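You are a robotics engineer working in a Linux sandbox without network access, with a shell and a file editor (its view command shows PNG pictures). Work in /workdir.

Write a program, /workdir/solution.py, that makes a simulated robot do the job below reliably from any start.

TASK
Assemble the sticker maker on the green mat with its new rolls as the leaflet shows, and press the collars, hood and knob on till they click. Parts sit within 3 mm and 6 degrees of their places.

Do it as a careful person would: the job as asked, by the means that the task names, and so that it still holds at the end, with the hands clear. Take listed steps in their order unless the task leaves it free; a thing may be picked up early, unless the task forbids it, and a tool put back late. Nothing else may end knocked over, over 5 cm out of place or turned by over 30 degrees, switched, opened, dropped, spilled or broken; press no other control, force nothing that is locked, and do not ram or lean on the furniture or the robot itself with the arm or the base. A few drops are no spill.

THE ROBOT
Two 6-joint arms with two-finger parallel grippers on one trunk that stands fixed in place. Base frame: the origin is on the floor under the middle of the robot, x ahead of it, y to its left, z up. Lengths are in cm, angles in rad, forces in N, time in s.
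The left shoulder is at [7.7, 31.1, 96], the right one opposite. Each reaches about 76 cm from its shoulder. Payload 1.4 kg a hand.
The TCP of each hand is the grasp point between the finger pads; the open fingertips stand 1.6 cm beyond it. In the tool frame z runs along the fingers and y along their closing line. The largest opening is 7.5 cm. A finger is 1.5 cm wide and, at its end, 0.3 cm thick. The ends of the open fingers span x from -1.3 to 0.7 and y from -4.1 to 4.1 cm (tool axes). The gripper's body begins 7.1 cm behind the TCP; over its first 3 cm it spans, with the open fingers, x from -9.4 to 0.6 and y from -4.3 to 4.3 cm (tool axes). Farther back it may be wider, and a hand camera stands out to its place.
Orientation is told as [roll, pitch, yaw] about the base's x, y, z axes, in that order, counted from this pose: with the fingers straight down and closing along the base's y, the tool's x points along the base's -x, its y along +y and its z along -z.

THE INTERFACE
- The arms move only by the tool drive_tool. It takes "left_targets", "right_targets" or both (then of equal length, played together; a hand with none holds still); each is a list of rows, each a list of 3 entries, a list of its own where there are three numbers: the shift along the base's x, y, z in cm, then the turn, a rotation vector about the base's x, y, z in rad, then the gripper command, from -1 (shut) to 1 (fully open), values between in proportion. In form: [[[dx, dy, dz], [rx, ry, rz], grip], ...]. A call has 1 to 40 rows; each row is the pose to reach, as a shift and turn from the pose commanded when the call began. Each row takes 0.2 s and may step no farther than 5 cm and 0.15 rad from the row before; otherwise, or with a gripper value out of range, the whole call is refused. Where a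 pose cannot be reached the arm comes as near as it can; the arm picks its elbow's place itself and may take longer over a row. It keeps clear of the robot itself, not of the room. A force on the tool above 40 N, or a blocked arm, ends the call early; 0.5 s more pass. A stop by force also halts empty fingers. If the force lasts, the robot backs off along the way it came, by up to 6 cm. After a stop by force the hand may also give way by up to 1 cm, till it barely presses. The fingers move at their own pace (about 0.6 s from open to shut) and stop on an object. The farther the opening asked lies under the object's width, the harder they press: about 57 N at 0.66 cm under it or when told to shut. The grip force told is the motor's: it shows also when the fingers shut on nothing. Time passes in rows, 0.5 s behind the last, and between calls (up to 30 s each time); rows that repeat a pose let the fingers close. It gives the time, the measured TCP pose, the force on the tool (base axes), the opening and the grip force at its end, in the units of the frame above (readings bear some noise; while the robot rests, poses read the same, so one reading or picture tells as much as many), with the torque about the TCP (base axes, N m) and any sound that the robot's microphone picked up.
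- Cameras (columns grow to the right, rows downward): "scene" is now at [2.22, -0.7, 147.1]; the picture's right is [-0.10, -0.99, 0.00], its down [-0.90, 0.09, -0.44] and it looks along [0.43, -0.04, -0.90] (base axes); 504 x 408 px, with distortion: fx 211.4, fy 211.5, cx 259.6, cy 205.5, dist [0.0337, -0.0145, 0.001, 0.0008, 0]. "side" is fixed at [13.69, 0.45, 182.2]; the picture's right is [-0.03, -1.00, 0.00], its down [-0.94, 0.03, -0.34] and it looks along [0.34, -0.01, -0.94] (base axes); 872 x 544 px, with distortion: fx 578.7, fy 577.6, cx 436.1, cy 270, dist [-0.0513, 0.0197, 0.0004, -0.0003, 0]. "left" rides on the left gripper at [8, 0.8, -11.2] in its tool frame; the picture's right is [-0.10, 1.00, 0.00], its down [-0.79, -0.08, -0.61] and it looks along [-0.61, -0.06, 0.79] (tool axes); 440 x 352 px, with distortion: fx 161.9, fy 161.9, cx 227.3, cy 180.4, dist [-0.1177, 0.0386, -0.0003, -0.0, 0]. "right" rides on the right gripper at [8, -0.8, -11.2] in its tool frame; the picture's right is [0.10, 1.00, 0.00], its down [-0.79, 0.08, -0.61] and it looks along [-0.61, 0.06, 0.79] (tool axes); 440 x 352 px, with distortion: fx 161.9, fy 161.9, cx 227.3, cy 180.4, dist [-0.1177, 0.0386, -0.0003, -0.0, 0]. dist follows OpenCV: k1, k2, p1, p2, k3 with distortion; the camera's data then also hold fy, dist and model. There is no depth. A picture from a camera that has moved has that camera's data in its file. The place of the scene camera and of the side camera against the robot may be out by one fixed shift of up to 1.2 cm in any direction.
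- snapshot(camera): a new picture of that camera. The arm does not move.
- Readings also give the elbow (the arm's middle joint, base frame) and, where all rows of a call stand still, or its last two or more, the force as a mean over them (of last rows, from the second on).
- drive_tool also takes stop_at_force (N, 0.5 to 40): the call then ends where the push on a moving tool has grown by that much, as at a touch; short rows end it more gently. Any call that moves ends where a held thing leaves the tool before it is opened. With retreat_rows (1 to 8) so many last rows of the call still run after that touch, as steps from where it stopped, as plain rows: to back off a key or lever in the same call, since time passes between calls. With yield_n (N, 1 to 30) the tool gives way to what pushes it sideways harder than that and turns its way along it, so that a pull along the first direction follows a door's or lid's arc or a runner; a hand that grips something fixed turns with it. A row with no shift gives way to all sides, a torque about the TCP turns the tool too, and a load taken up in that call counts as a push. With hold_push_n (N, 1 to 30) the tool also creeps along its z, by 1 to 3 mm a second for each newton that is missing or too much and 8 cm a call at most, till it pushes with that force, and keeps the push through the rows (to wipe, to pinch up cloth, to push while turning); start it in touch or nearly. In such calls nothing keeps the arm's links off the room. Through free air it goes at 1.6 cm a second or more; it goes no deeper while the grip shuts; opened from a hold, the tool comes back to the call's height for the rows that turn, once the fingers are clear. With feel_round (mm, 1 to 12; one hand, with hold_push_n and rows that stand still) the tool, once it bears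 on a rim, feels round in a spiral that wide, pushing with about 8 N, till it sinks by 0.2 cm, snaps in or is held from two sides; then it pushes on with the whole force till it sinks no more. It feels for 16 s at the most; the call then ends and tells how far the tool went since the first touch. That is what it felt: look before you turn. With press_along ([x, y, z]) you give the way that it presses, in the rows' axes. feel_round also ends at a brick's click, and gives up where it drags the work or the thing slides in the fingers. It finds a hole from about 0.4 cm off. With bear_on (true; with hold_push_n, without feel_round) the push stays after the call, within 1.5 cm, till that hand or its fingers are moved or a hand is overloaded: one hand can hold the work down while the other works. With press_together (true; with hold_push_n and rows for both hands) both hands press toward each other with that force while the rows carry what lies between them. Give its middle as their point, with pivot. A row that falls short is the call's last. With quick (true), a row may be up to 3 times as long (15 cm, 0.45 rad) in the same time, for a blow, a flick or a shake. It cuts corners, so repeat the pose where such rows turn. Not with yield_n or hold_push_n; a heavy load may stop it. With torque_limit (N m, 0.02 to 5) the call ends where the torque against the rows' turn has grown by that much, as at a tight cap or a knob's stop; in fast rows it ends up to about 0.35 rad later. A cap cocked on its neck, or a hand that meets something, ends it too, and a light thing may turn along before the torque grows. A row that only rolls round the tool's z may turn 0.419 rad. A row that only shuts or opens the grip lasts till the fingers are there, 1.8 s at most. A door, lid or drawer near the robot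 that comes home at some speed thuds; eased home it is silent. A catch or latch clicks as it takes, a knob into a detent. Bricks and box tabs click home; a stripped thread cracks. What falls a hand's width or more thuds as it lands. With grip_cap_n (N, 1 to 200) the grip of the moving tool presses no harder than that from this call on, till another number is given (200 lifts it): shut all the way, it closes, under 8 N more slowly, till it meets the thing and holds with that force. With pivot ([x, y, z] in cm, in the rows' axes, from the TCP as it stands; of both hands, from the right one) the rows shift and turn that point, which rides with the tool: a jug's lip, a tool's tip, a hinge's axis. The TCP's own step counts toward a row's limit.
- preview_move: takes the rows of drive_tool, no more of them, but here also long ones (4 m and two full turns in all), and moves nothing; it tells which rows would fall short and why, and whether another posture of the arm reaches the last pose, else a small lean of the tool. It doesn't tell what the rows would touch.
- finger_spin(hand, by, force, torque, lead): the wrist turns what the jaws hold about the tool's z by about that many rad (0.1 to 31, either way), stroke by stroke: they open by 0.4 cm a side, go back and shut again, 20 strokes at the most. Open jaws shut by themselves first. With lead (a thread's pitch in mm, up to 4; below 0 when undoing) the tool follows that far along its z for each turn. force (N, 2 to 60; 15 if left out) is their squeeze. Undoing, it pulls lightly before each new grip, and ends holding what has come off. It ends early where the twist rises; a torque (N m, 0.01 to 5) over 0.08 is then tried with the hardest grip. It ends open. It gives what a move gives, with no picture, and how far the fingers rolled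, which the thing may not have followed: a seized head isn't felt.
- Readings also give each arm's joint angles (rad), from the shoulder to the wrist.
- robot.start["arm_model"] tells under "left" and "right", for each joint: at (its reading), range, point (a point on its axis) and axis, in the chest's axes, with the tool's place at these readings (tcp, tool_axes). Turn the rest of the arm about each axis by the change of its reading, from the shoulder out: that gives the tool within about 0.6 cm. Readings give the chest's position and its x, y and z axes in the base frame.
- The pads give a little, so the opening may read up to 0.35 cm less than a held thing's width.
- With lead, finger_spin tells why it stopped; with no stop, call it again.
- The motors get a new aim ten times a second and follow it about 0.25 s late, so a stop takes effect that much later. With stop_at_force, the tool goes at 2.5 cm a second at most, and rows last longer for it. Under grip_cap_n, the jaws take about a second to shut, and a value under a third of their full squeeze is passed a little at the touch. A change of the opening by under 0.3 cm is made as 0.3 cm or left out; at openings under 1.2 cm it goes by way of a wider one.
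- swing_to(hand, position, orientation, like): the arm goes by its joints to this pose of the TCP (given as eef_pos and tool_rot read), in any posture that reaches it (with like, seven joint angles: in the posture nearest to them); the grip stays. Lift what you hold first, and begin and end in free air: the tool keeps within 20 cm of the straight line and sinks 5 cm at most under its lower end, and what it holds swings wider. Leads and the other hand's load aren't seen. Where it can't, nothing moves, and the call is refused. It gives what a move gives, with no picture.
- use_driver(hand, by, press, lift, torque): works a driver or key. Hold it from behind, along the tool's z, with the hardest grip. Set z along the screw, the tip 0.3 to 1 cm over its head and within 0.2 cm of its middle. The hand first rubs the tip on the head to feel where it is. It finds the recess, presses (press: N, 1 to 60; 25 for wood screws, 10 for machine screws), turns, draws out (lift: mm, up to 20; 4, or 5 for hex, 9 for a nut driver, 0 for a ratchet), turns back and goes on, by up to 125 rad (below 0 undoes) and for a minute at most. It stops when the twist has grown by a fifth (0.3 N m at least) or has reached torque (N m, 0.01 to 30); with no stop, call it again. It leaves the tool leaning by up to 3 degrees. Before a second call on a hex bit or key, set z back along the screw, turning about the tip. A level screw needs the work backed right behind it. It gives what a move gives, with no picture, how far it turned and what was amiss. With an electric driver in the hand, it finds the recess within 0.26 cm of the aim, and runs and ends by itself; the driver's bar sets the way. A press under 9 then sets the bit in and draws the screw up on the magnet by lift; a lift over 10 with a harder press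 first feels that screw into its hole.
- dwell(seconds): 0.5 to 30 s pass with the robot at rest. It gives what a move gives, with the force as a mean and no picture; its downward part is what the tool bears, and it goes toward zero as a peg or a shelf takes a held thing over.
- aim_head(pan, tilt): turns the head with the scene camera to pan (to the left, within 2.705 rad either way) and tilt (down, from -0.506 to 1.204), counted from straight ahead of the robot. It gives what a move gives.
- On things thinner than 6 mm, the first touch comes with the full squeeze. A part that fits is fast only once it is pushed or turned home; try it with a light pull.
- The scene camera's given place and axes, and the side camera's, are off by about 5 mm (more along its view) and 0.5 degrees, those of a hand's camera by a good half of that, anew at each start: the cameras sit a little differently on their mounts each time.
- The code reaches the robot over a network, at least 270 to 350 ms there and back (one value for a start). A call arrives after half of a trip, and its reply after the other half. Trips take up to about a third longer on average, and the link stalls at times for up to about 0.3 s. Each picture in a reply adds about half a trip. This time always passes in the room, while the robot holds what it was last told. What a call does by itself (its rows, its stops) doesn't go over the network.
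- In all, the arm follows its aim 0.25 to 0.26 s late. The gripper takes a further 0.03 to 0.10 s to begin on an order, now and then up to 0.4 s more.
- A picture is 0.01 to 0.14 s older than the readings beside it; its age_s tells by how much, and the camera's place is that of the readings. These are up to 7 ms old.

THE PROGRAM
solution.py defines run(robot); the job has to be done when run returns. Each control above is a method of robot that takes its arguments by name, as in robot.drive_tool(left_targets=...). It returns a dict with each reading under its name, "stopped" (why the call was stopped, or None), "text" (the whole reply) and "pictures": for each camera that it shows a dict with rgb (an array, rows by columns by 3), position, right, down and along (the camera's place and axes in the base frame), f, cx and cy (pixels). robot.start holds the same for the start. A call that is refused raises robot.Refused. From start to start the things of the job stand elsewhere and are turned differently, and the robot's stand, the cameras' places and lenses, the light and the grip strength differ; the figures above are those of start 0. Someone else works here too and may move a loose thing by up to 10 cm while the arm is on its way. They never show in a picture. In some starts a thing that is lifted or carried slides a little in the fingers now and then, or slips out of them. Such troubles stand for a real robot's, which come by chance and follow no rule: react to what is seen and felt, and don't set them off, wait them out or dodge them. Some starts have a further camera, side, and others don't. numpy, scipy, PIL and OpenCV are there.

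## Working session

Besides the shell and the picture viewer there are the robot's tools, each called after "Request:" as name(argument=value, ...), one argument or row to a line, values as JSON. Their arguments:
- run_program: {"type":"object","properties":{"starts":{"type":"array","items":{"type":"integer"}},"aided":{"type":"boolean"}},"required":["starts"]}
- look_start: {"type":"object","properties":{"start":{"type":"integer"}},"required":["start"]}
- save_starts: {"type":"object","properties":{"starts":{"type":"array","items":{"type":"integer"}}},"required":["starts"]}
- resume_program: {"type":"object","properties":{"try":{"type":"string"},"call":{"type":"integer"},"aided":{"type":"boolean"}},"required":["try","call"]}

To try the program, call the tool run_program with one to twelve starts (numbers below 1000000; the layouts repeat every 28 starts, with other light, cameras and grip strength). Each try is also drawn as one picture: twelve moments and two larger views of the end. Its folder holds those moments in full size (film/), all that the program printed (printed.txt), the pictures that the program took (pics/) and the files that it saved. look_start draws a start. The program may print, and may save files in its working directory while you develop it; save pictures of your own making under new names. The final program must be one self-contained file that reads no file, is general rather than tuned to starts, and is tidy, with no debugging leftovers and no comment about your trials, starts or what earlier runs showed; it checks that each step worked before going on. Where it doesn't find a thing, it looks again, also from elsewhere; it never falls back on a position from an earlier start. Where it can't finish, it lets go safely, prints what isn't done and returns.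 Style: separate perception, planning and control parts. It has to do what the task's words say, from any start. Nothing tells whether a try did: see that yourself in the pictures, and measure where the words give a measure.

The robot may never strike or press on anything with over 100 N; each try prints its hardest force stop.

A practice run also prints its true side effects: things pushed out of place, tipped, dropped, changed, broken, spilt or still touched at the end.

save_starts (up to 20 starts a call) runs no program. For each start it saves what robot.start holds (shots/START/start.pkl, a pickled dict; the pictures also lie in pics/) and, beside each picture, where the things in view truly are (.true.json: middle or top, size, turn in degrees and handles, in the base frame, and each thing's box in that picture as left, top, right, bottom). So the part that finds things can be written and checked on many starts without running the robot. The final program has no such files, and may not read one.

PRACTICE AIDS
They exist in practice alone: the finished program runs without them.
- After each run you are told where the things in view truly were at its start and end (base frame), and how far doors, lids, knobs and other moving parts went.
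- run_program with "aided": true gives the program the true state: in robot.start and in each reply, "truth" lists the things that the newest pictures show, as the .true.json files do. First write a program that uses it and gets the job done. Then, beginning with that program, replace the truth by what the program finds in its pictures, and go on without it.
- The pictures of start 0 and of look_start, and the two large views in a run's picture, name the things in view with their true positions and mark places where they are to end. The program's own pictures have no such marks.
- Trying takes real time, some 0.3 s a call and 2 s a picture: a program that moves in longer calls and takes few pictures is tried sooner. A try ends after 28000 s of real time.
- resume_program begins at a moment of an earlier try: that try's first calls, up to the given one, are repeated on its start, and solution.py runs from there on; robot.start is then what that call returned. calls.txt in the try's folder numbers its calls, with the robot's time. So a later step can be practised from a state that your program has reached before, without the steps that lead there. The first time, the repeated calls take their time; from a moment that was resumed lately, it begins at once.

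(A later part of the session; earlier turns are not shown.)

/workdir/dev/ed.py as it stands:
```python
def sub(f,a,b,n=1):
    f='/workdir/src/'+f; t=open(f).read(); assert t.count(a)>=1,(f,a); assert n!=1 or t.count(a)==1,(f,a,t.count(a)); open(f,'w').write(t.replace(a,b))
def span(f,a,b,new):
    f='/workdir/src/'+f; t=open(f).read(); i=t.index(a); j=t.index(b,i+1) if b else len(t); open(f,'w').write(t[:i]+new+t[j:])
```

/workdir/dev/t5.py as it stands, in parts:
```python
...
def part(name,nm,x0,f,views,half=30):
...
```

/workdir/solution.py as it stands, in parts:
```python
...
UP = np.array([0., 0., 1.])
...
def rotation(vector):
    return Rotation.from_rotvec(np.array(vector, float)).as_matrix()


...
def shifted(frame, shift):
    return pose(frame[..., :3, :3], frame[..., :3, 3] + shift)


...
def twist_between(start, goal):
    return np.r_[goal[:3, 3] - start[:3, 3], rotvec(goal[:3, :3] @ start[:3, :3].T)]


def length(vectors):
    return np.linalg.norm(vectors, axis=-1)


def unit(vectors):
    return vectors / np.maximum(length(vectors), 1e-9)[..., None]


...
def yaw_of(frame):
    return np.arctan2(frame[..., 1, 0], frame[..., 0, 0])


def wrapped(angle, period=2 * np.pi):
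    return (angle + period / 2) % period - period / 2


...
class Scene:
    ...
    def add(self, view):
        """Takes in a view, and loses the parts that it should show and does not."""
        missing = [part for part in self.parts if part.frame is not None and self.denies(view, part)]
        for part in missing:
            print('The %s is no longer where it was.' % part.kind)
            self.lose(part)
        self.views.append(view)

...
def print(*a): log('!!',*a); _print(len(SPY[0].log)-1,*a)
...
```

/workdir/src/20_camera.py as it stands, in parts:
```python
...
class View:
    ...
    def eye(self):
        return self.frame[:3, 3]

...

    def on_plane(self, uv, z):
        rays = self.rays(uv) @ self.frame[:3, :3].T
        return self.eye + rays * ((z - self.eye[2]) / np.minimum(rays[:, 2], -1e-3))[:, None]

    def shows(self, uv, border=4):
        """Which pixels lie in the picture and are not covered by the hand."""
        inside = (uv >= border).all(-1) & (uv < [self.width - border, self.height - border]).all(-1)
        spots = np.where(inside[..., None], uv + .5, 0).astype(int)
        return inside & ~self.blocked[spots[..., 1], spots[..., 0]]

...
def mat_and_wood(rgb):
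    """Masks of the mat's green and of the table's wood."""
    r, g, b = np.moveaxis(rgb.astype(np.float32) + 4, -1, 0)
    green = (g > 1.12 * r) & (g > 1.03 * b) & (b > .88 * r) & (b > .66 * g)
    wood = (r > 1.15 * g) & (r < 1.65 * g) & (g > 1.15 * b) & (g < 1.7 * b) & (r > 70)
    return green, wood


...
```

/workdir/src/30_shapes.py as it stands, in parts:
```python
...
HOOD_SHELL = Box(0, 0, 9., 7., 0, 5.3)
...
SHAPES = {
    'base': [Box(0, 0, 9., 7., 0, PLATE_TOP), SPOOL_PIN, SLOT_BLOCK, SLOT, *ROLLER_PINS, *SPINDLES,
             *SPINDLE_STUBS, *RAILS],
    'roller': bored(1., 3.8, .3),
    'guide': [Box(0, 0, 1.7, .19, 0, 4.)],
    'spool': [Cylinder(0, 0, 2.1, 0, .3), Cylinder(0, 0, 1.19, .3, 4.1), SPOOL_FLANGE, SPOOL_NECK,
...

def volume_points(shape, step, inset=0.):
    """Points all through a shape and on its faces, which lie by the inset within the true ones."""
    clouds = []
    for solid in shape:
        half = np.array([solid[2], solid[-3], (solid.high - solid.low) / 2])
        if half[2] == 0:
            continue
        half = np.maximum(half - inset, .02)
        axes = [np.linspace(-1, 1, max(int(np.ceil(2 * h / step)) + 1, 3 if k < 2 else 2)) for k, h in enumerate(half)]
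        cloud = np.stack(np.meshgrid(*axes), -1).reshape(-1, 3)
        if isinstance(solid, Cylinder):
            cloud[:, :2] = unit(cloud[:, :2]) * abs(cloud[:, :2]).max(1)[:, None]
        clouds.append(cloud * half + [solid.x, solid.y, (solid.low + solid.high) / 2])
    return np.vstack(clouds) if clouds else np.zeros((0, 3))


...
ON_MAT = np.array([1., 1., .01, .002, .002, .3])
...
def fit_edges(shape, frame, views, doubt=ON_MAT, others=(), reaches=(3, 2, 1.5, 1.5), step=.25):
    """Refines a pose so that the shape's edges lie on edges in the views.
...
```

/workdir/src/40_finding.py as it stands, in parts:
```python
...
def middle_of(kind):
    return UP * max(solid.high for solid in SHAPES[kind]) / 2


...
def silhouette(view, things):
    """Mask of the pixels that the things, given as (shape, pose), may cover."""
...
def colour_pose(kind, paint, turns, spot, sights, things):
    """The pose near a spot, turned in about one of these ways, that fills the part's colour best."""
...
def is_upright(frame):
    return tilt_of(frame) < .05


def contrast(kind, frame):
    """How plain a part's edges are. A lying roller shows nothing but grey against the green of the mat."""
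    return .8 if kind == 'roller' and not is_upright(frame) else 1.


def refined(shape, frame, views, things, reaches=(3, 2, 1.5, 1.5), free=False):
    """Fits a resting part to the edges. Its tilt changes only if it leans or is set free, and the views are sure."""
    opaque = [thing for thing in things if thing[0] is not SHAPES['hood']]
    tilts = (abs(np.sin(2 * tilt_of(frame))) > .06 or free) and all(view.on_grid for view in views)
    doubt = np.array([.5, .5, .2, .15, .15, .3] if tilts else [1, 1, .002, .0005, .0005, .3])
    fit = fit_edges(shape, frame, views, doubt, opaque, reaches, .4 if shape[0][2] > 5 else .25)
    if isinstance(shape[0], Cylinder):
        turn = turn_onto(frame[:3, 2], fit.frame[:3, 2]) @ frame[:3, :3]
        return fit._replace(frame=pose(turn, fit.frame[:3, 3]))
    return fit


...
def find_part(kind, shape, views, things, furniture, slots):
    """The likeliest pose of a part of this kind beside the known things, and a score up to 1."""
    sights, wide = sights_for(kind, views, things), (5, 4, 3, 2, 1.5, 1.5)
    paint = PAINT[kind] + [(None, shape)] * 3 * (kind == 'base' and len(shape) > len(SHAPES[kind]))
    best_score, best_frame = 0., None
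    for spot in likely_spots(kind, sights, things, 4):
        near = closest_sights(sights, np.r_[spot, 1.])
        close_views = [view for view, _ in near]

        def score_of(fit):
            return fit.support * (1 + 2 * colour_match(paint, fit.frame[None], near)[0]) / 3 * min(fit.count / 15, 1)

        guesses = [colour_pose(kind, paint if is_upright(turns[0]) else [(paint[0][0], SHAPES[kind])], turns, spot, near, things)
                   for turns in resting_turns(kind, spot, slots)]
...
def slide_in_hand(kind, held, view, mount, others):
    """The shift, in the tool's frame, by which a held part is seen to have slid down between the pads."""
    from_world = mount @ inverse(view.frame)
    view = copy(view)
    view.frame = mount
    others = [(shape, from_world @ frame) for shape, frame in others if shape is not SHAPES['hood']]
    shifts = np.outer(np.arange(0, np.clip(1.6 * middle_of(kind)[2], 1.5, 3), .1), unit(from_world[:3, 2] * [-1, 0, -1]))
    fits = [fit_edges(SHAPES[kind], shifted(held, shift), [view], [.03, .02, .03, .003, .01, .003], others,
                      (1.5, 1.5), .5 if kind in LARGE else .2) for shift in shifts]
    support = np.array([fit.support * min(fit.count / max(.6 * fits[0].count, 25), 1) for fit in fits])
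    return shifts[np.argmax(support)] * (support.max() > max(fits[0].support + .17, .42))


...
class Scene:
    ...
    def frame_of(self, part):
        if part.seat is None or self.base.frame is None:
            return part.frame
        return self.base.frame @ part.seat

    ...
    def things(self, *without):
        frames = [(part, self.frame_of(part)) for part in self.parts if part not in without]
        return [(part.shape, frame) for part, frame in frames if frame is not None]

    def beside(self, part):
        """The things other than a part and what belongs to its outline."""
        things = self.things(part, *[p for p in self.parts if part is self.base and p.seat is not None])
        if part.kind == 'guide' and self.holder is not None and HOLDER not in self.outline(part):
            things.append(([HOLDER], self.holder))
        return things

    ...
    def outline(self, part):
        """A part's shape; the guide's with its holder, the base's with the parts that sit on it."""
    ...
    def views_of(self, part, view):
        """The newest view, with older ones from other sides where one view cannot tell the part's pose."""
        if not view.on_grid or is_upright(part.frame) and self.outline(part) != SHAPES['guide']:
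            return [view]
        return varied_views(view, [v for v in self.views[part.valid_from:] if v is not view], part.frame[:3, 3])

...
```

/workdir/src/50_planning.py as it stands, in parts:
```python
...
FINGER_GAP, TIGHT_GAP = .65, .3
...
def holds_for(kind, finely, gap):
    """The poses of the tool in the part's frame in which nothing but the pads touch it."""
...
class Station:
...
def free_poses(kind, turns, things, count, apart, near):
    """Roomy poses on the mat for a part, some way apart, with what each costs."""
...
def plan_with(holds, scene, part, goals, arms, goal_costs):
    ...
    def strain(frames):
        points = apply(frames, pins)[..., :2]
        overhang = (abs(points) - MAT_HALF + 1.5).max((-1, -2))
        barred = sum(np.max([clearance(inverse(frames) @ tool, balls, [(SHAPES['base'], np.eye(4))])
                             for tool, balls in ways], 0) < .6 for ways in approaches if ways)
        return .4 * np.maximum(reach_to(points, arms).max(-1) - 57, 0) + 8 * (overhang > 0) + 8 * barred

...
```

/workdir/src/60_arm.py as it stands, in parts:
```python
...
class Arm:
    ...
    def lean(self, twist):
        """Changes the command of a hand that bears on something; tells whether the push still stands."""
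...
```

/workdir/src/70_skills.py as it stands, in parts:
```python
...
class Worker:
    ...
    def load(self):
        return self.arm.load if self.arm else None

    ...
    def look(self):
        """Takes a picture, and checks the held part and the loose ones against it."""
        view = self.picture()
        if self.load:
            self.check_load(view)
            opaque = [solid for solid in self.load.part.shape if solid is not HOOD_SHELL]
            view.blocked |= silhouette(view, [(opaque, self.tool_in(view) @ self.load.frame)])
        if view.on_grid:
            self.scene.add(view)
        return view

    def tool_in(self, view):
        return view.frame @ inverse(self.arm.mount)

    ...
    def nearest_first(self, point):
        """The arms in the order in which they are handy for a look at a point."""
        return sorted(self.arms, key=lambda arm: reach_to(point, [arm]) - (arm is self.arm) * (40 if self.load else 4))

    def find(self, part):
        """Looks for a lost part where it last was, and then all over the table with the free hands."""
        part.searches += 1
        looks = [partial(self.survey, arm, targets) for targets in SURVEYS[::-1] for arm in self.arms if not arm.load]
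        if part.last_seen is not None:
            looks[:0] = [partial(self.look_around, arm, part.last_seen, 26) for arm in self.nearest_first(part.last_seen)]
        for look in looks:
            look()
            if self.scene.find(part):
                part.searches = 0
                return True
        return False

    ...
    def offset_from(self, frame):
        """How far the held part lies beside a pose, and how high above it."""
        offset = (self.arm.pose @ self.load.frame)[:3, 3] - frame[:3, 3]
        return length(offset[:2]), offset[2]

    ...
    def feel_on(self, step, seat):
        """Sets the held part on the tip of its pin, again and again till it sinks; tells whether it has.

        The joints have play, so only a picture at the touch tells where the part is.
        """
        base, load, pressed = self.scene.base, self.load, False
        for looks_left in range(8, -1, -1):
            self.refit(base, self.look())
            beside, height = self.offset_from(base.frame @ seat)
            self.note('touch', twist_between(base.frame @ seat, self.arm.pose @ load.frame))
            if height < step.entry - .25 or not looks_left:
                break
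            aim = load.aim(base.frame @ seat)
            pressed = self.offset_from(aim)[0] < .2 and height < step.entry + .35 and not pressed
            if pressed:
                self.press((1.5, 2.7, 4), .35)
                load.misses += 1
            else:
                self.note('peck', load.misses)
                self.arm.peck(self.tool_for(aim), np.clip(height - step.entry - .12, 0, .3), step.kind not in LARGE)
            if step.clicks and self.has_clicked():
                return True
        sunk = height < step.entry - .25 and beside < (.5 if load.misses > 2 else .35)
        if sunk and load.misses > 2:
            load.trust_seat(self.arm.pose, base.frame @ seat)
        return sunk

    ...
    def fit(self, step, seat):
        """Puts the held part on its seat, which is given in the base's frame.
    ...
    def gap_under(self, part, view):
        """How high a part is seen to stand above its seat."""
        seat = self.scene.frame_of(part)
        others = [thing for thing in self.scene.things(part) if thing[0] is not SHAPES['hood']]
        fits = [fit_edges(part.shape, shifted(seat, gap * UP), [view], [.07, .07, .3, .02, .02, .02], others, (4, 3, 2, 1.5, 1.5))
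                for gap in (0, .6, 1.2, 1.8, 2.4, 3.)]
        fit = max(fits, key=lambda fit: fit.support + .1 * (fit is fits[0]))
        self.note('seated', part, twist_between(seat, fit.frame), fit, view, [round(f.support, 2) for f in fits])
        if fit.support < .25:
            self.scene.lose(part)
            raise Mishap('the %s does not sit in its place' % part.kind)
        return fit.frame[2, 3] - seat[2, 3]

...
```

```bash
cd /workdir/dev; cat > /tmp/e.py <<'E'
from ed import *
S='70_skills.py'
sub(S,'''            pressed = self.offset_from(aim)[0] < .2 and height < step.entry + .35 and not pressed
''','''            askew = abs(twist_between(aim, self.arm.pose @ load.frame)[5]) > .035 and step.kind == 'guide'
            pressed = self.offset_from(aim)[0] < .2 and height < step.entry + .35 and not (pressed or askew)
''')
E
PYTHONPATH=. python /tmp/e.py; cat build.py; python build.py final; awk 'length>120' ../solution.py | wc -l; awk 'length>130' ../solution.py | wc -l; python - <<'E'
import ast,re
s=open('/workdir/solution.py').read(); t=ast.parse(s)
names=set()
for n in ast.walk(t):
    if isinstance(n,(ast.FunctionDef,ast.ClassDef)): names.add(n.name)
for n in t.body:
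    if isinstance(n,ast.Assign):
        for x in ast.walk(n.targets[0]):
            if isinstance(x,ast.Name): names.add(x.id)
    if isinstance(n,(ast.Import,ast.ImportFrom)):
        for a in n.names: names.add(a.asname or a.name)
print([n for n in names if len(re.findall(r'\b%s\b'%n,s))<2])
for f in ast.walk(t):
    if isinstance(f,ast.FunctionDef):
        st={x.id for x in ast.walk(f) if isinstance(x,ast.Name) and isinstance(x.ctx,ast.Store)}|{a.arg for a in f.args.args}
        ld={x.id for x in ast.walk(f) if isinstance(x,ast.Name) and isinstance(x.ctx,ast.Load)}
        u=st-ld-{'_','self'}
        if u: print(f.name,u)
at={x.attr for x in ast.walk(t) if isinstance(x,ast.Attribute) and isinstance(x.ctx,ast.Store)}-{x.attr for x in ast.walk(t) if isinstance(x,ast.Attribute) and isinstance(x.ctx,ast.Load)}
print(at)
E
cat ../src/00_head.py; sed -n 1,252p ../src/60_arm.py
```

```text
import glob,sys,os,re
def text(upto=None):
    return ''.join(open(f).read() for f in sorted(glob.glob('/workdir/src/[0-9]*.py')))
def final(t):
    t=t.replace('    def note(self, *facts):\n        pass\n\n','')
    t=re.sub(r'(?m)^ *self\.note\(.*\n','',t)
    assert 'note(' not in t
    compile(t,'solution.py','exec')
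    return t.rstrip()+'\n'
if __name__=='__main__':
    t=text(); open('/workdir/dev/lib.py','w').write(t)
    if len(sys.argv)>1 and sys.argv[1]=='final': open('/workdir/solution.py','w').write(final(t))
    elif len(sys.argv)>1: open('/workdir/solution.py','w').write(t+'\n'+open('/workdir/dev/spy.py').read()+'\n'+open(sys.argv[1]).read())
    print(len(t.split('\n')),'lines')
2451 lines
14
1
['ANY_POSE', 'on_plane', 'run']
set()
"""Assembles the sticker maker on the green mat, in the order of its leaflet.

Lengths are in cm and angles in rad. The world frame is the mat's: its origin is the middle of
the mat's top, x points away from the robot, y to the robot's left and z up. The mat's printed
grid tells where a hand's camera truly is, which the readings of the soft arms do not.
"""
from collections import namedtuple
from copy import copy
from functools import lru_cache, partial
from itertools import product

import cv2
import numpy as np
from scipy.spatial.transform import Rotation


# =============================================================================================
# Control: one arm
# =============================================================================================

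ROW_SHIFT, ROW_TURN, MOST_ROWS = 4.5, .135, 38
CORRECTION = .7  # the arm tends to overshoot in small moves
SHAKE = np.array([.016, 0, -.016, .026, .026, .026])  # rad, enough to overcome the joints' friction
JOINT_STIFFNESS = 100 * np.array([80., 80., 80., 10., 10., 10.])  # N cm per rad


class Mishap(Exception):
    """Something did not go as planned."""


class Stopped(Mishap):
    """A move was ended early by a force or a blocked arm."""


class Impasse(Exception):
    """There is no way to go on with the job."""


class ArmModel:
    """Learns from the grid how the hand's true pose differs from the pose that is read.

    The state holds joint offsets, sag under gravity, offsets of the tool and of the robot's
    base, and a remainder that fades as the arm moves on.
    """

    LOCAL = np.array([.08] * 3 + [.003] * 3)
    SPREAD = np.r_[[.03] * 6, [3e-4] * 4, [.2] * 3, [.004] * 3, [1.3] * 3, [.01, .01, .015], LOCAL]

    def __init__(self, side, mat):
        self.side, self.from_base = side, inverse(mat)
        self.state, self.covariance = np.zeros(len(self.SPREAD)), np.diag(self.SPREAD ** 2)
        self.last = None

    def nearness(self, read):
        if self.last is None:
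            return 0.
        moved = twist_between(self.last, read)
        return np.exp(-(length(moved[:3]) / 15) ** 2 - (length(moved[3:]) / .6) ** 2)

    def features(self, read):
        jac = jacobian(joints_for(read, self.side), self.side)
        jac = np.kron(np.eye(2), self.from_base[:3, :3]) @ jac
        nominal = self.from_base @ read
        world = np.eye(6)
        world[:3, 3:] = np.cross(np.eye(3), nominal[:3, 3]).T
        return np.c_[jac, jac[:, 1:5] * jac[2, 1:5], np.kron(np.eye(2), nominal[:3, :3]), world,
                     np.eye(6) * self.nearness(read)]

    def true_pose(self, read):
        return twisted(self.from_base @ read, self.features(read) @ self.state)

    def read_pose(self, true):
        read = inverse(self.from_base) @ true
        for _ in range(3):
            read = inverse(self.from_base) @ twisted(self.from_base @ read, twist_between(self.true_pose(read), true))
        return read

    def joints(self, true):
        """Roughly the joint readings for a true pose or a stack of them."""
        offset = pose(rotation(self.state[19:22]), self.state[16:19])
        return joints_for(inverse(offset @ self.from_base) @ true, self.side) - self.state[:6]

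    def margin(self, true):
        """The joints' room at a true pose or a stack, both as they are read and as the links stand."""
        q = self.joints(true)
        links = pose(self.from_base[:3, :3].T @ true[..., :3, :3], forward(q, self.side)[..., :3, 3])
        return np.minimum(joint_margin(q), joint_margin(joints_for(links, self.side)))

    def rough_pose(self, q):
        offset = pose(rotation(self.state[19:22]), self.state[16:19])
        return offset @ self.from_base @ forward(q + self.state[:6], self.side)

    def doubt(self, read):
        rows = self.features(read)[:2]
        return np.sqrt(np.diag(rows @ self.covariance @ rows.T).max() + .2 ** 2)

    def learn(self, read, true, spread):
        fade = np.r_[np.ones(len(self.state) - 6), np.full(6, self.nearness(read))]
        self.state *= fade
        self.covariance *= np.outer(fade, fade)
        self.covariance[-6:, -6:] += np.diag(self.LOCAL ** 2 * (1.3 - fade[-1] ** 2))
        self.last = read
        rows = self.features(read)
        surprise = twist_between(self.from_base @ read, true) - rows @ self.state
        expected = np.diag(rows @ self.covariance @ rows.T) + spread ** 2
        self.covariance[-6:, -6:] += np.diag(np.maximum(surprise ** 2 - 9 * expected, 0))
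        gain = self.covariance @ rows.T @ np.linalg.inv(rows @ self.covariance @ rows.T + np.diag(spread ** 2))
        self.state += gain @ surprise
        self.covariance -= gain @ rows @ self.covariance


class Arm:
    """Moves one hand to poses given in the mat's frame and takes its pictures."""

    def __init__(self, robot, name):
        self.robot, self.name, self.side = robot, name, SIDES[name]
        self.grip, self.load, self.clicks = 1., None, 0
        self.mat_colour, self.tints = None, []
        self.shunned = []  # poses at which something has gone amiss
        self.take(robot.start)
        view = View(robot.start['pictures'][name])
        self.told_mount = inverse(self.read) @ view.told
        self.mount = fit_mount(self.told_mount, [view], self.width)[0]
        self.model = ArmModel(self.side, np.eye(4))

    def take(self, reply):
        turn = Rotation.from_euler('xyz', reply[self.name + '_tool_rot']).as_matrix()
        self.read = pose(turn @ FINGERS_DOWN, reply[self.name + '_eef_pos'])
        self.width = reply[self.name + '_grip_width']
        heard = ' '.join(line for line in reply.get('text', '').splitlines() if line.startswith('heard'))
        self.clicks += heard.count('snap') + heard.count('click') - heard.count('pop')

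    @property
    def pose(self):
        return self.model.true_pose(self.read)

    @property
    def shoulder(self):
        return apply(self.model.from_base, shoulder(self.side))

    def drive(self, twists):
        """Plays shifts and turns, given along the base's axes from the commanded pose."""
        rows = [[list(map(float, t[:3])), list(map(float, t[3:])), self.grip] for t in twists]
        try:
            reply = self.robot.drive_tool(**{self.name + '_targets': rows})
        except self.robot.Refused as refusal:
            raise Mishap('a move was refused (%s)' % refusal)
        self.take(reply)
        if reply['stopped']:
            raise Stopped('the %s hand was stopped (%s)' % (self.name, reply['stopped']))

    def follow(self, reads):
        """Goes through read poses that lie close to one another; tells whether it got to their end."""
        start = self.read
        while len(reads):
            twists = []
            for read in reads[:MOST_ROWS]:
                twists.append(twist_between(start, read))
                if length(twists[-1][3:]) > 2.6:
                    break
            self.drive(twists)
            start, reads = reads[len(twists) - 1], reads[len(twists):]
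            if length(start[:3, 3] - self.read[:3, 3]) > 3:
                return False
        return True

    def way_to(self, goal):
        return twist_between(self.read, self.model.read_pose(goal))

    def shift(self, twist, step, rests=2):
        """A straight move, with rows at its end in which the arm comes to rest."""
        count = int(max(length(twist[:3]) / step, length(twist[3:]) / ROW_TURN)) + 1
        self.follow([twisted(self.read, twist * min((k + 1) / count, 1)) for k in range(count + rests)])

    def move(self, goal, step=2.):
        self.shift(self.way_to(goal), step)

    def steer(self, goal, down):
        """Goes down by so much, and makes up for what the hand lies beside the goal."""
        twist = CORRECTION * self.way_to(goal)
        twist[2] = -down
        self.shift(twist, max(length(twist[:3]) / 3.5, .01) if down < .35 else .3)

    def peck(self, goal, down, shake):
        """Lifts the hand off what it bears on and sets it down anew, nearer to the goal and lower by so much.

        A shake in between has the joints come to rest from the same side each time.
        """
        q = joints_for(self.read, self.side)
        aside = twist_between(forward(q, self.side), forward(within_limits(q + shake * SHAKE), self.side))
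        twist = CORRECTION * self.way_to(goal)
        twist[2] = -down
        lifts = [1.] * 7 + [.75, .55, .38, .23, .11, .04, 0, 0]
        asides = [0, 1, 1, .6, .3, .1] + [0] * 9
        rows = np.outer(lifts, np.r_[2.4 * UP, 0, 0, 0]) + np.outer(asides, aside) + twist
        self.drive([np.r_[1.5 * UP, 0, 0, 0], *rows])

    def lean(self, twist):
        """Changes the command of a hand that bears on something; tells whether the push still stands."""
        count = int(max(length(twist[:3]) / ROW_SHIFT, length(twist[3:]) / ROW_TURN, 2)) + 1
        try:
            self.drive(np.outer(np.minimum(np.arange(1, count + 2) / count, 1), twist))
        except Stopped:
            return False
        return True

    def settle(self, goal, within, tries):
        """Corrects the pose, as the soft joints come to rest beside their aim. Tells what is left.

        It gives up where the hand comes no nearer, as something may be in its way.
        """
        offs = []
        while True:
            twist = twist_between(self.pose, goal)
            off = max(length(twist[:2]), .5 * abs(twist[2]), 7 * length(twist[3:]))
            if off < within or len(offs) == tries or len(offs) > 1 and off > max(.5, .7 * offs[-1]):
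                return off
            offs.append(off)
            self.shift(self.way_to(goal) * (1 if off > .3 else CORRECTION), .8)

    def swing(self, goals):
        """A move by the joints through several poses, easing in and out lest the arm ring."""
        joints = [joints_for(self.read, self.side)]
        joints += [within_limits(joints_for(self.model.read_pose(goal), self.side)) for goal in goals]
        rows, shares = [self.read], np.linspace(0, 1, 101)
        for start, goal in zip(joints[:-1], joints[1:]):
            fine = forward(start + np.outer(shares, goal - start), self.side)
            steps = np.maximum(length(np.diff(fine[:, :3, 3], axis=0)) / ROW_SHIFT,
                               length(rotvec(fine[1:, :3, :3] @ inverse(fine[:-1])[:, :3, :3])) / ROW_TURN)
            way = np.r_[0, np.cumsum(steps)]
            if way[-1] > .02:
                time = np.linspace(0, 1, int(way[-1] * 1.5) + 4)[1:]
                gone = np.interp(way[-1] * time ** 2 * (3 - 2 * time), way, shares)
                rows += list(forward(start + np.outer(gone, goal - start), self.side))
        return self.follow(rows[1:] + rows[-1:] * 2)

    def lead_for(self, force, point):
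        """How far the command must lead the hand to push straight down at a point, as the joints give."""
        q = joints_for(self.read, self.side)
        jac = jacobian(q, self.side).T
        arm = self.model.from_base[:3, :3].T @ (point - self.pose[:3, 3])
        torques = -force * (jac[:, :3] + np.cross(jac[:, 3:], arm))[:, 2]
        return twist_between(self.read, forward(within_limits(q + torques / JOINT_STIFFNESS), self.side))

    def aim_opening(self, opening):
        """The fingers go to this opening with the next move."""
        self.grip = float(np.clip(2 * opening / FULL_OPENING - 1, -1, 1))

    def set_opening(self, opening):
        self.aim_opening(opening)
        self.drive([np.zeros(6)])

    def snapshot(self, doubt, things):
        """A picture with the camera's expected pose, and the pose that the grid gives, or None."""
        view = View(self.robot.snapshot(camera=self.name)['pictures'][self.name])
        self.read = view.told @ inverse(self.told_mount)
        view.block_hand(self.mount, self.width)
        view.block_trunk()
        view.frame = self.pose @ self.mount
        self.tints += mat_tints(view, np.zeros(3), MAT_HALF - 3)
        view.balance(self.tints)
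        view.taken = silhouette(view, things)
        view.tinted = view.taken & ~silhouette(view, [([s for s in shape if s is not HOOD_SHELL], at) for shape, at in things])
        fit, lead = register_on_grid(view, doubt) or (None, 0)
        sure = lead > 4 and length(twist_between(view.frame, fit.frame)[3:]) < .03 + .1 * doubt
        return view, fit if sure else None
```

```bash
cd /workdir/dev; grep -nE '^.{121,}$' ../src/*.py | grep -v "self.note"; grep -n "ANY_POSE\|ON_MAT" ../src/*; sed -n 150,323p ../src/20_camera.py
```

```text
../src/20_camera.py:214:    green = (mat_and_wood(smooth)[0] | view.tinted & (smooth[..., 0] < 1.35 * smooth[..., 1]) & (smooth[..., 1] < 150)) & ~view.blocked
../src/20_camera.py:304:        turn = rotation(np.linalg.solve(jac.T @ (jac * trust[:, None]) + .01 * np.eye(3), -jac.T @ (trust * miss))) @ turn
../src/30_shapes.py:114:            corners = foot + np.array([[1, 1, 0], [1, -1, 0], [-1, -1, 0], [-1, 1, 0]]) * [solid.half_x, solid.half_y, 0]
../src/40_finding.py:227:    chance = np.median([refined(shape, shifted(fit.frame, aside), views, things, (1.5, 1.5)).support for aside in asides])
../src/40_finding.py:250:        guesses = [colour_pose(kind, paint if is_upright(turns[0]) else [(paint[0][0], SHAPES[kind])], turns, spot, near, things)
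../src/40_finding.py:302:    shifts = np.outer(np.arange(0, np.clip(1.6 * middle_of(kind)[2], 1.5, 3), .1), unit(from_world[:3, 2] * [-1, 0, -1]))
../src/50_planning.py:135:    costs[sane] = np.where(margin > .025, 1.5 * lean[sane] ** 2 + 12 * slant[sane] ** 2 + .1 * q[:, 5] ** 2 + strain, np.inf)
../src/50_planning.py:268:    choices = (holds_for(part.kind, finely, gap) for finely, gap in ((False, FINGER_GAP), (True, FINGER_GAP), (True, TIGHT_GAP)))
../src/50_planning.py:356:    costs = strain(frames) + costs + .05 * length(frames[:, :2, 3] - here[:2, 3]) + abs(wrapped(yaw_of(frames) - yaw_of(here)))
../src/60_arm.py:248:        view.tinted = view.taken & ~silhouette(view, [([s for s in shape if s is not HOOD_SHELL], at) for shape, at in things])
../src/70_skills.py:178:            looks[:0] = [partial(self.look_around, arm, part.last_seen, 26) for arm in self.nearest_first(part.last_seen)]
../src/70_skills.py:255:        rest = refined(self.scene.outline(part), part.frame, self.scene.views_of(part, view), self.scene.beside(part)).frame
../src/70_skills.py:426:        fits = [fit_edges(part.shape, shifted(seat, gap * UP), [view], [.07, .07, .3, .02, .02, .02], others, (4, 3, 2, 1.5, 1.5))
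../src/70_skills.py:449:            frames, costs = free_poses(part.kind, turns, self.scene.things() + self.scene.furniture, 20, 4., here[:3, 3])
../src/30_shapes.py:157:ON_MAT = np.array([1., 1., .01, .002, .002, .3])
../src/30_shapes.py:158:ANY_POSE = np.array([1., 1., 1., .4, .4, .3])
../src/30_shapes.py:161:def fit_edges(shape, frame, views, doubt=ON_MAT, others=(), reaches=(3, 2, 1.5, 1.5), step=.25):
    points, tangents, outward = finger_outline(opening)
    images = [np.log(view.rgb.astype(np.float32).mean(2) + 40) for view in views]
    lens, prior, twist = views[0], np.diag([10.] * 3 + [4e4] * 3), np.zeros(6)
    for reach in (12, 9, 6, 4, 3, 2, 2, 2):
        mount = twisted(told, twist)
        uv = lens.project(points, mount)
        normals = unit(lens.project(points + .01 * tangents, mount) - uv)[:, ::-1] * [1, -1]
        normals *= np.sign(((lens.project(points + .01 * outward, mount) - uv) * normals).sum(1))[:, None]
        slopes = [profiles(image, uv, normals, reach) for image in images]
        miss, height = best_peaks(slopes[0][0], np.mean([slope for _, slope in slopes], 0))
        jac = np.array([((lens.project(points, twisted(told, twist + 1e-5 * e)) - uv) * normals).sum(1)
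                        for e in np.eye(6)]).T / 1e-5
        weight = 10 * np.clip(height / .15, 0, 1) / (1 + (miss / (.3 * reach)) ** 2)
        twist += np.linalg.solve(jac.T @ (jac * weight[:, None]) + prior,
                                 jac.T @ (weight * miss) - prior @ twist)
    return twisted(told, twist), np.median(abs(miss))


# ---- The mat and its grid ----

def mat_tints(view, middle, half):
    """The mat's tint, as that of the greener part of an area of the table, in a list that is empty if little shows."""
    points = middle + np.stack(np.meshgrid(*(np.arange(-h, h, .7) for h in half), [0.]), -1).reshape(-1, 3)
    way, uv = unit(points - view.eye), view.project(points)
    shown = view.shows(uv) & (way @ view.frame[:3, 2] > .45) & (way[:, 2] < -.4)
    if shown.sum() < 400:
        return []
    colours = sample(cv2.medianBlur(view.rgb, 3).astype(np.float32) + 1, uv[shown])
    tints = colours / colours[:, 1:2]
    return [np.median(tints[tints[:, 0] <= np.percentile(tints[:, 0], 30)], 0)]


def mat_and_wood(rgb):
    """Masks of the mat's green and of the table's wood."""
    r, g, b = np.moveaxis(rgb.astype(np.float32) + 4, -1, 0)
    green = (g > 1.12 * r) & (g > 1.03 * b) & (b > .88 * r) & (b > .66 * g)
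    wood = (r > 1.15 * g) & (r < 1.65 * g) & (g > 1.15 * b) & (g < 1.7 * b) & (r > 70)
    return green, wood


def find_mat(view):
    """The mat's pose in the robot's base frame and how green it is, from an overview picture."""
    view.balance(mat_tints(view, np.array([47., 0, MAT_HEIGHT]), (22, 45)))
    cell = .25
    xs, ys = np.arange(0, 100, cell), np.arange(-80, 80, cell)
    cells = np.stack(np.meshgrid(xs, ys, [MAT_HEIGHT], indexing='ij'), -1)[:, :, 0]
    green, wood = mat_and_wood(cv2.medianBlur(view.rgb, 3))
    evidence = green.astype(np.float32) - wood
    inner, outer = (tuple(int(2 * (half + rim) / cell) + 1 for half in MAT_HALF[::-1]) for rim in (0, 2))
    best = None
    for yaw in np.radians(np.arange(-12, 12.1, .5)):
        uv = view.project(cells @ about(2, yaw).T, view.told).astype(np.float32)
        flat = cv2.remap(evidence, uv[..., 0], uv[..., 1], cv2.INTER_LINEAR)
        inside = cv2.boxFilter(flat, -1, inner, normalize=False, borderType=cv2.BORDER_CONSTANT)
        score = 2 * inside - cv2.boxFilter(flat, -1, outer, normalize=False, borderType=cv2.BORDER_CONSTANT)
        at = np.unravel_index(np.argmax(score), score.shape)
        if best is None or score[at] > best[0]:
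            best = score[at], pose(about(2, yaw), about(2, yaw) @ cells[at]), inside[at] / np.prod(inner)
    return best[1:]


def grid_ridges(view):
    """Sub-pixel points on the mat's pale lines, with each line's normal and strength."""
    smooth = cv2.medianBlur(view.rgb, 7)
    green = (mat_and_wood(smooth)[0] | view.tinted & (smooth[..., 0] < 1.35 * smooth[..., 1]) & (smooth[..., 1] < 150)) & ~view.blocked
    green = cv2.erode(green.astype(np.uint8), np.ones((5, 5), np.uint8), borderValue=0) > 0
    light = cv2.GaussianBlur(np.log(view.rgb.astype(np.float32).mean(2) + 10), (0, 0), .9)
    gx, gy = (cv2.Sobel(light, cv2.CV_32F, i, 1 - i, ksize=1) / 2 for i in (1, 0))
    xx, yy = (cv2.Sobel(light, cv2.CV_32F, i, 2 - i, ksize=1) for i in (2, 0))
    xy = cv2.Sobel(light, cv2.CV_32F, 1, 1, ksize=3) / 4
    angle = .5 * np.arctan2(cv2.GaussianBlur(-2 * xy, (0, 0), 1.5), cv2.GaussianBlur(yy - xx, (0, 0), 1.5))
    nx, ny = np.cos(angle), np.sin(angle)
    bend = xx * nx * nx + 2 * xy * nx * ny + yy * ny * ny
    offset = -(gx * nx + gy * ny) / np.minimum(bend, -1e-6)
    sharpest = (xx + yy) / 2 - np.hypot((xx - yy) / 2, xy)
    ridge = green & (bend < -.02) & (bend < .8 * sharpest) & (abs(offset) * np.maximum(abs(nx), abs(ny)) < .55)
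    rows, columns = np.nonzero(ridge)
    normals = np.c_[nx[ridge], ny[ridge]]
    return np.c_[columns, rows] + normals * offset[ridge][:, None], normals, -bend[ridge]


GridFit = namedtuple('GridFit', 'frame share count spread')


def lock_on_grid(frame, focal, rays, planes, weight, height_doubt):
    """Fits a camera pose to the grid's lines, starting with those in the thick of the view."""
    turn, eye, every = frame[:3, :3].copy(), frame[:3, 3].copy(), np.arange(len(rays))
    normal = planes @ turn.T
    along = (abs(normal[:, 1]) < abs(normal[:, 0])).astype(int)
    across = 1 - along
    out = rays @ turn.T
    usable = (out[:, 2] < -.25 * length(out)) & (abs(normal[every, along]) < .25)
    if usable.sum() < 40:
        return GridFit(frame, 0., 0, np.full(6, 9.))
    slope = out[:, :2] / np.maximum(-out[:, 2:], 1e-3)
    vote = weight * usable / (1 + (slope ** 2).sum(1))
    seed = slope[np.argmin(length(slope - np.average(slope, 0, vote)) + 1e3 * ~usable)]
    far = length(slope - seed) * eye[2]
    vote = vote * np.exp(-(far / 6) ** 2)
    heights = eye[2] + np.arange(-height_doubt, height_doubt, .1)
    waves = np.stack([np.exp(2j * np.pi / GRID_STEP * np.outer(heights, slope[across == k, k]))
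                      @ vote[across == k] for k in (0, 1)], 1)
    best = np.argmax(abs(waves).sum(1))
    eye[2] = heights[best]
    eye[:2] += wrapped(GRID_ORIGIN - np.angle(waves[best]) * GRID_STEP / (2 * np.pi) - eye[:2], GRID_STEP)
    direction, prior, total = np.eye(3)[along], np.diag([0, 0, 1., 300, 300, 300]), np.zeros(6)
    for scale, radius in ((3, 5), (2, 6), (1.5, 8), (1, 11), (1, 15), (1, 22), (.7, 40), (.5, 99), (.4, 99), (.4, 99)):
        out = rays @ turn.T
        hit = (eye - out * (eye[2] / np.minimum(out[:, 2], -1e-3))[:, None])[every, across]
        line = np.zeros(rays.shape)
        line[every, across] = hit - wrapped(hit - GRID_ORIGIN[across], GRID_STEP)
        plane = np.cross(line - eye, direction)
        size = length(plane)[:, None] + 1e-9
        miss = (plane / size * out).sum(1) * focal
        jac = np.c_[np.cross(out, direction), np.cross(out, plane)] / size * focal
        trust = weight * usable * (far < radius) / (1 + (miss / scale) ** 2) ** 2
        information = jac.T @ (jac * trust[:, None]) + 1e-3 * np.eye(6)
        step = np.linalg.solve(information + prior, -jac.T @ (trust * miss) - prior @ total)
        total += step
        eye, turn = eye + step[:3], rotation(step[3:]) @ turn
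    count = int(((abs(miss) < .7) & usable).sum())
    return GridFit(pose(turn, eye), count / usable.sum(), count, .3 * np.sqrt(np.diag(np.linalg.inv(information))))


def cell_costs(view, frame, shifts):
    """How badly the mat's edges in the picture go with each shift of the camera by whole cells."""
    rows, columns = (a.ravel() for a in np.mgrid[2:view.height:4, 2:view.width:4])
    green, wood = (mask[rows, columns] for mask in mat_and_wood(cv2.medianBlur(view.rgb, 3)))
    out = view.rays(np.c_[columns, rows]) @ frame[:3, :3].T
    steep = (out[:, 2] < -.25 * length(out)) & ~view.blocked[rows, columns]
    hits = frame[:2, 3] - out[:, :2] * (frame[2, 3] / np.minimum(out[:, 2:], -1e-3))
    beyond = (abs(hits + shifts[:, None]) - MAT_HALF).max(-1)
    wood &= ~view.taken[rows, columns]
    wrong = ((green & (beyond > .5) & (beyond < 5) | wood & (beyond < -.5) & (beyond > -5)) & steep).sum(1)
    return .3 * wrong / (1 + wrong.min() / 15)


def register_on_grid(view, doubt):
    """The camera's pose from the grid, given a guess in view.frame that is off by about doubt.

    Returns the fit and by how much its grid cell beats the next best one, or None.
    """
    uv, normals, strength = grid_ridges(view)
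    if len(uv) < 80:
        return None
    rays = view.rays(uv)
    planes = unit(np.cross(rays, view.rays(uv + normals[:, ::-1] * [1, -1])))
    weight = np.minimum(strength, .1) * 10
    guess = turn = view.frame[:3, :3]
    for scale in (.2, .12, .08, .06, .05, .05):
        normal = planes @ turn.T
        direction = np.eye(3)[(abs(normal[:, 1]) < abs(normal[:, 0])).astype(int)]
        miss, jac = (normal * direction).sum(1), np.cross(normal, direction)
        trust = weight / (1 + (miss / scale) ** 2) ** 2
        turn = rotation(np.linalg.solve(jac.T @ (jac * trust[:, None]) + .01 * np.eye(3), -jac.T @ (trust * miss))) @ turn
    lever = np.array([0, 0, 12.])
    anchor = apply(view.frame, lever)
    starts = [turn, guess] + [about(axis, angle) @ turn for axis in (0, 1) for angle in (-.04, .04)]
    best, clutter = None, .2 * view.tinted[uv[:, 1].astype(int), uv[:, 0].astype(int)].mean()
    for start in starts:
        fit = lock_on_grid(pose(start, anchor - start @ lever), view.focal[0], rays, planes, weight,
                           min(.5 + 2 * doubt, 3.))
        if best is None or fit.share > best.share:
            best = fit
        if best.share > .88 - clutter:
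            break
    if best.share < .7 - clutter or best.count < 70:
        return None
    off = apply(best.frame, lever)[:2] - anchor[:2]
    shifts = GRID_STEP * (np.mgrid[-2:3, -2:3].reshape(2, -1).T - np.round(off / GRID_STEP))
    costs = cell_costs(view, best.frame, shifts) + .5 * (length(off + shifts) / doubt) ** 2
    first, second = np.argsort(costs)[:2]
    return best._replace(frame=shifted(best.frame, np.r_[shifts[first], 0])), costs[second] - costs[first]
```

```bash
cd /workdir/dev; cat > /tmp/e.py <<'E'
from ed import *
C='20_camera.py'; H='30_shapes.py'; F='40_finding.py'; P='50_planning.py'; A='60_arm.py'; S='70_skills.py'
span(C,'    def on_plane(self','    def shows(','')
sub(C,'''    green = (mat_and_wood(smooth)[0] | view.tinted & (smooth[..., 0] < 1.35 * smooth[..., 1]) & (smooth[..., 1] < 150)) & ~view.blocked
''','''    through_hood = view.tinted & (smooth[..., 0] < 1.35 * smooth[..., 1]) & (smooth[..., 1] < 150)
    green = (mat_and_wood(smooth)[0] | through_hood) & ~view.blocked
''')
sub(C,'''        turn = rotation(np.linalg.solve(jac.T @ (jac * trust[:, None]) + .01 * np.eye(3), -jac.T @ (trust * miss))) @ turn
''','''        information = jac.T @ (jac * trust[:, None]) + .01 * np.eye(3)
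        turn = rotation(np.linalg.solve(information, -jac.T @ (trust * miss))) @ turn
''')
sub(H,'''            corners = foot + np.array([[1, 1, 0], [1, -1, 0], [-1, -1, 0], [-1, 1, 0]]) * [solid.half_x, solid.half_y, 0]
''','''            signs = np.array([[1, 1, 0], [1, -1, 0], [-1, -1, 0], [-1, 1, 0]])
            corners = foot + signs * [solid.half_x, solid.half_y, 0]
''')
sub(H,'''ON_MAT = np.array([1., 1., .01, .002, .002, .3])
ANY_POSE = np.array([1., 1., 1., .4, .4, .3])
''','')
sub(H,'def fit_edges(shape, frame, views, doubt=ON_MAT, others=(), reaches=(3, 2, 1.5, 1.5), step=.25):','def fit_edges(shape, frame, views, doubt, others, reaches, step=.25):')
sub(F,'''    chance = np.median([refined(shape, shifted(fit.frame, aside), views, things, (1.5, 1.5)).support for aside in asides])
''','''    chance = np.median([refined(shape, frame, views, things, (1.5, 1.5)).support
                        for frame in shifted(fit.frame, asides)])
''')
sub(F,'''        guesses = [colour_pose(kind, paint if is_upright(turns[0]) else [(paint[0][0], SHAPES[kind])], turns, spot, near, things)
''','''        guesses = [colour_pose(kind, paint if is_upright(turns[0]) else all_over, turns, spot, near, things)
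''')
sub(F,'''    best_score, best_frame = 0., None
''','''    all_over = [(paint[0][0], SHAPES[kind])]
    best_score, best_frame = 0., None
''')
sub(F,'''    shifts = np.outer(np.arange(0, np.clip(1.6 * middle_of(kind)[2], 1.5, 3), .1), unit(from_world[:3, 2] * [-1, 0, -1]))
''','''    farthest = np.clip(1.6 * middle_of(kind)[2], 1.5, 3)
    shifts = np.outer(np.arange(0, farthest, .1), unit(from_world[:3, 2] * [-1, 0, -1]))
''')
sub(P,'''    costs[sane] = np.where(margin > .025, 1.5 * lean[sane] ** 2 + 12 * slant[sane] ** 2 + .1 * q[:, 5] ** 2 + strain, np.inf)
''','''    strain += 1.5 * lean[sane] ** 2 + 12 * slant[sane] ** 2 + .1 * q[:, 5] ** 2
    costs[sane] = np.where(margin > .025, strain, np.inf)
''')
sub(P,'''    choices = (holds_for(part.kind, finely, gap) for finely, gap in ((False, FINGER_GAP), (True, FINGER_GAP), (True, TIGHT_GAP)))
    legs = (plan_with(holds, scene, part, goals, arms, goal_costs) for holds in choices)
''','''    legs = (plan_with(holds_for(part.kind, finely, gap), scene, part, goals, arms, goal_costs)
            for finely, gap in ((False, FINGER_GAP), (True, FINGER_GAP), (True, TIGHT_GAP)))
''')
sub(P,'''    costs = strain(frames) + costs + .05 * length(frames[:, :2, 3] - here[:2, 3]) + abs(wrapped(yaw_of(frames) - yaw_of(here)))
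''','''    costs = strain(frames) + costs + .05 * length(frames[:, :2, 3] - here[:2, 3])
    costs += abs(wrapped(yaw_of(frames) - yaw_of(here)))
''')
sub(A,'''        view.tinted = view.taken & ~silhouette(view, [([s for s in shape if s is not HOOD_SHELL], at) for shape, at in things])
''','''        view.tinted = view.taken & ~silhouette(view, [(opaque(shape), frame) for shape, frame in things])
''')
sub(H,'''def volume_points(''','''def opaque(shape):
    return [solid for solid in shape if solid is not HOOD_SHELL]


def volume_points(''')
sub(S,'''            opaque = [solid for solid in self.load.part.shape if solid is not HOOD_SHELL]
            view.blocked |= silhouette(view, [(opaque, self.tool_in(view) @ self.load.frame)])
''','''            view.blocked |= silhouette(view, [(opaque(self.load.part.shape), self.tool_in(view) @ self.load.frame)])
''')
sub(F,'''    opaque = [thing for thing in things if thing[0] is not SHAPES['hood']]
''','')
sub(F,'fit = fit_edges(shape, frame, views, doubt, opaque, reaches,','fit = fit_edges(shape, frame, views, doubt, without_hood(things), reaches,')
sub(F,'''def contrast(kind, frame):''','''def without_hood(things):
    """The things that hide what is behind them."""
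    return [(shape, frame) for shape, frame in things if shape is not SHAPES['hood']]


def contrast(kind, frame):''')
sub(F,'''    others = [(shape, from_world @ frame) for shape, frame in others if shape is not SHAPES['hood']]
''','''    others = [(shape, from_world @ frame) for shape, frame in without_hood(others)]
''')
sub(S,'''        if part.last_seen is not None:
            looks[:0] = [partial(self.look_around, arm, part.last_seen, 26) for arm in self.nearest_first(part.last_seen)]
''','''        spot = part.last_seen
        if spot is not None:
            looks[:0] = [partial(self.look_around, arm, spot, 26) for arm in self.nearest_first(spot)]
''')
sub(S,'''        rest = refined(self.scene.outline(part), part.frame, self.scene.views_of(part, view), self.scene.beside(part)).frame
''','''        views = self.scene.views_of(part, view)
        rest = refined(self.scene.outline(part), part.frame, views, self.scene.beside(part)).frame
''')
sub(S,'''        seat = self.scene.frame_of(part)
        others = [thing for thing in self.scene.things(part) if thing[0] is not SHAPES['hood']]
        fits = [fit_edges(part.shape, shifted(seat, gap * UP), [view], [.07, .07, .3, .02, .02, .02], others, (4, 3, 2, 1.5, 1.5))
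''','''        seat, others = self.scene.frame_of(part), without_hood(self.scene.things(part))
        doubt = [.07, .07, .3, .02, .02, .02]
        fits = [fit_edges(part.shape, shifted(seat, gap * UP), [view], doubt, others, (4, 3, 2, 1.5, 1.5))
''')
sub(S,'''            frames, costs = free_poses(part.kind, turns, self.scene.things() + self.scene.furniture, 20, 4., here[:3, 3])
''','''            things = self.scene.things() + self.scene.furniture
            frames, costs = free_poses(part.kind, turns, things, 20, 4., here[:3, 3])
''')
E
PYTHONPATH=. python /tmp/e.py; python build.py final; awk 'length>120' ../solution.py; grep -n "fit_edges(" ../solution.py | cut -c1-140; grep -niE "trial|run [0-9]|start [0-9]|debug|earlier" ../solution.py; cat > undefined.py <<'E'
import ast,builtins,sys
s=open('/workdir/solution.py').read(); t=ast.parse(s); g={}; exec(compile(s,'s','exec'),g)
import symtable
def walk(tb):
    for x in tb.get_symbols():
        if x.is_global() and x.is_referenced() and x.get_name() not in g and not hasattr(builtins,x.get_name()): print('undefined',tb.get_name(),x.get_name())
    for c in tb.get_children(): walk(c)
walk(symtable.symtable(s,'s','exec'))
E
python undefined.py
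```

```text
2463 lines
668:def fit_edges(shape, frame, views, doubt, others, reaches, step=.25):
916:    fit = fit_edges(shape, frame, views, doubt, without_hood(things), reaches, .4 if shape[0][2] > 5 else .25)
1017:    fits = [fit_edges(SHAPES[kind], shifted(held, shift), [view], [.03, .02, .03, .003, .01, .003], others,
2244:        fits = [fit_edges(part.shape, shifted(seat, gap * UP), [view], doubt, others, (4, 3, 2, 1.5, 1.5))
undefined top y
undefined top s
undefined top x
undefined top radius
undefined top k
undefined top name
undefined top p
undefined top kind
undefined top step
undefined top aim
undefined top way
```

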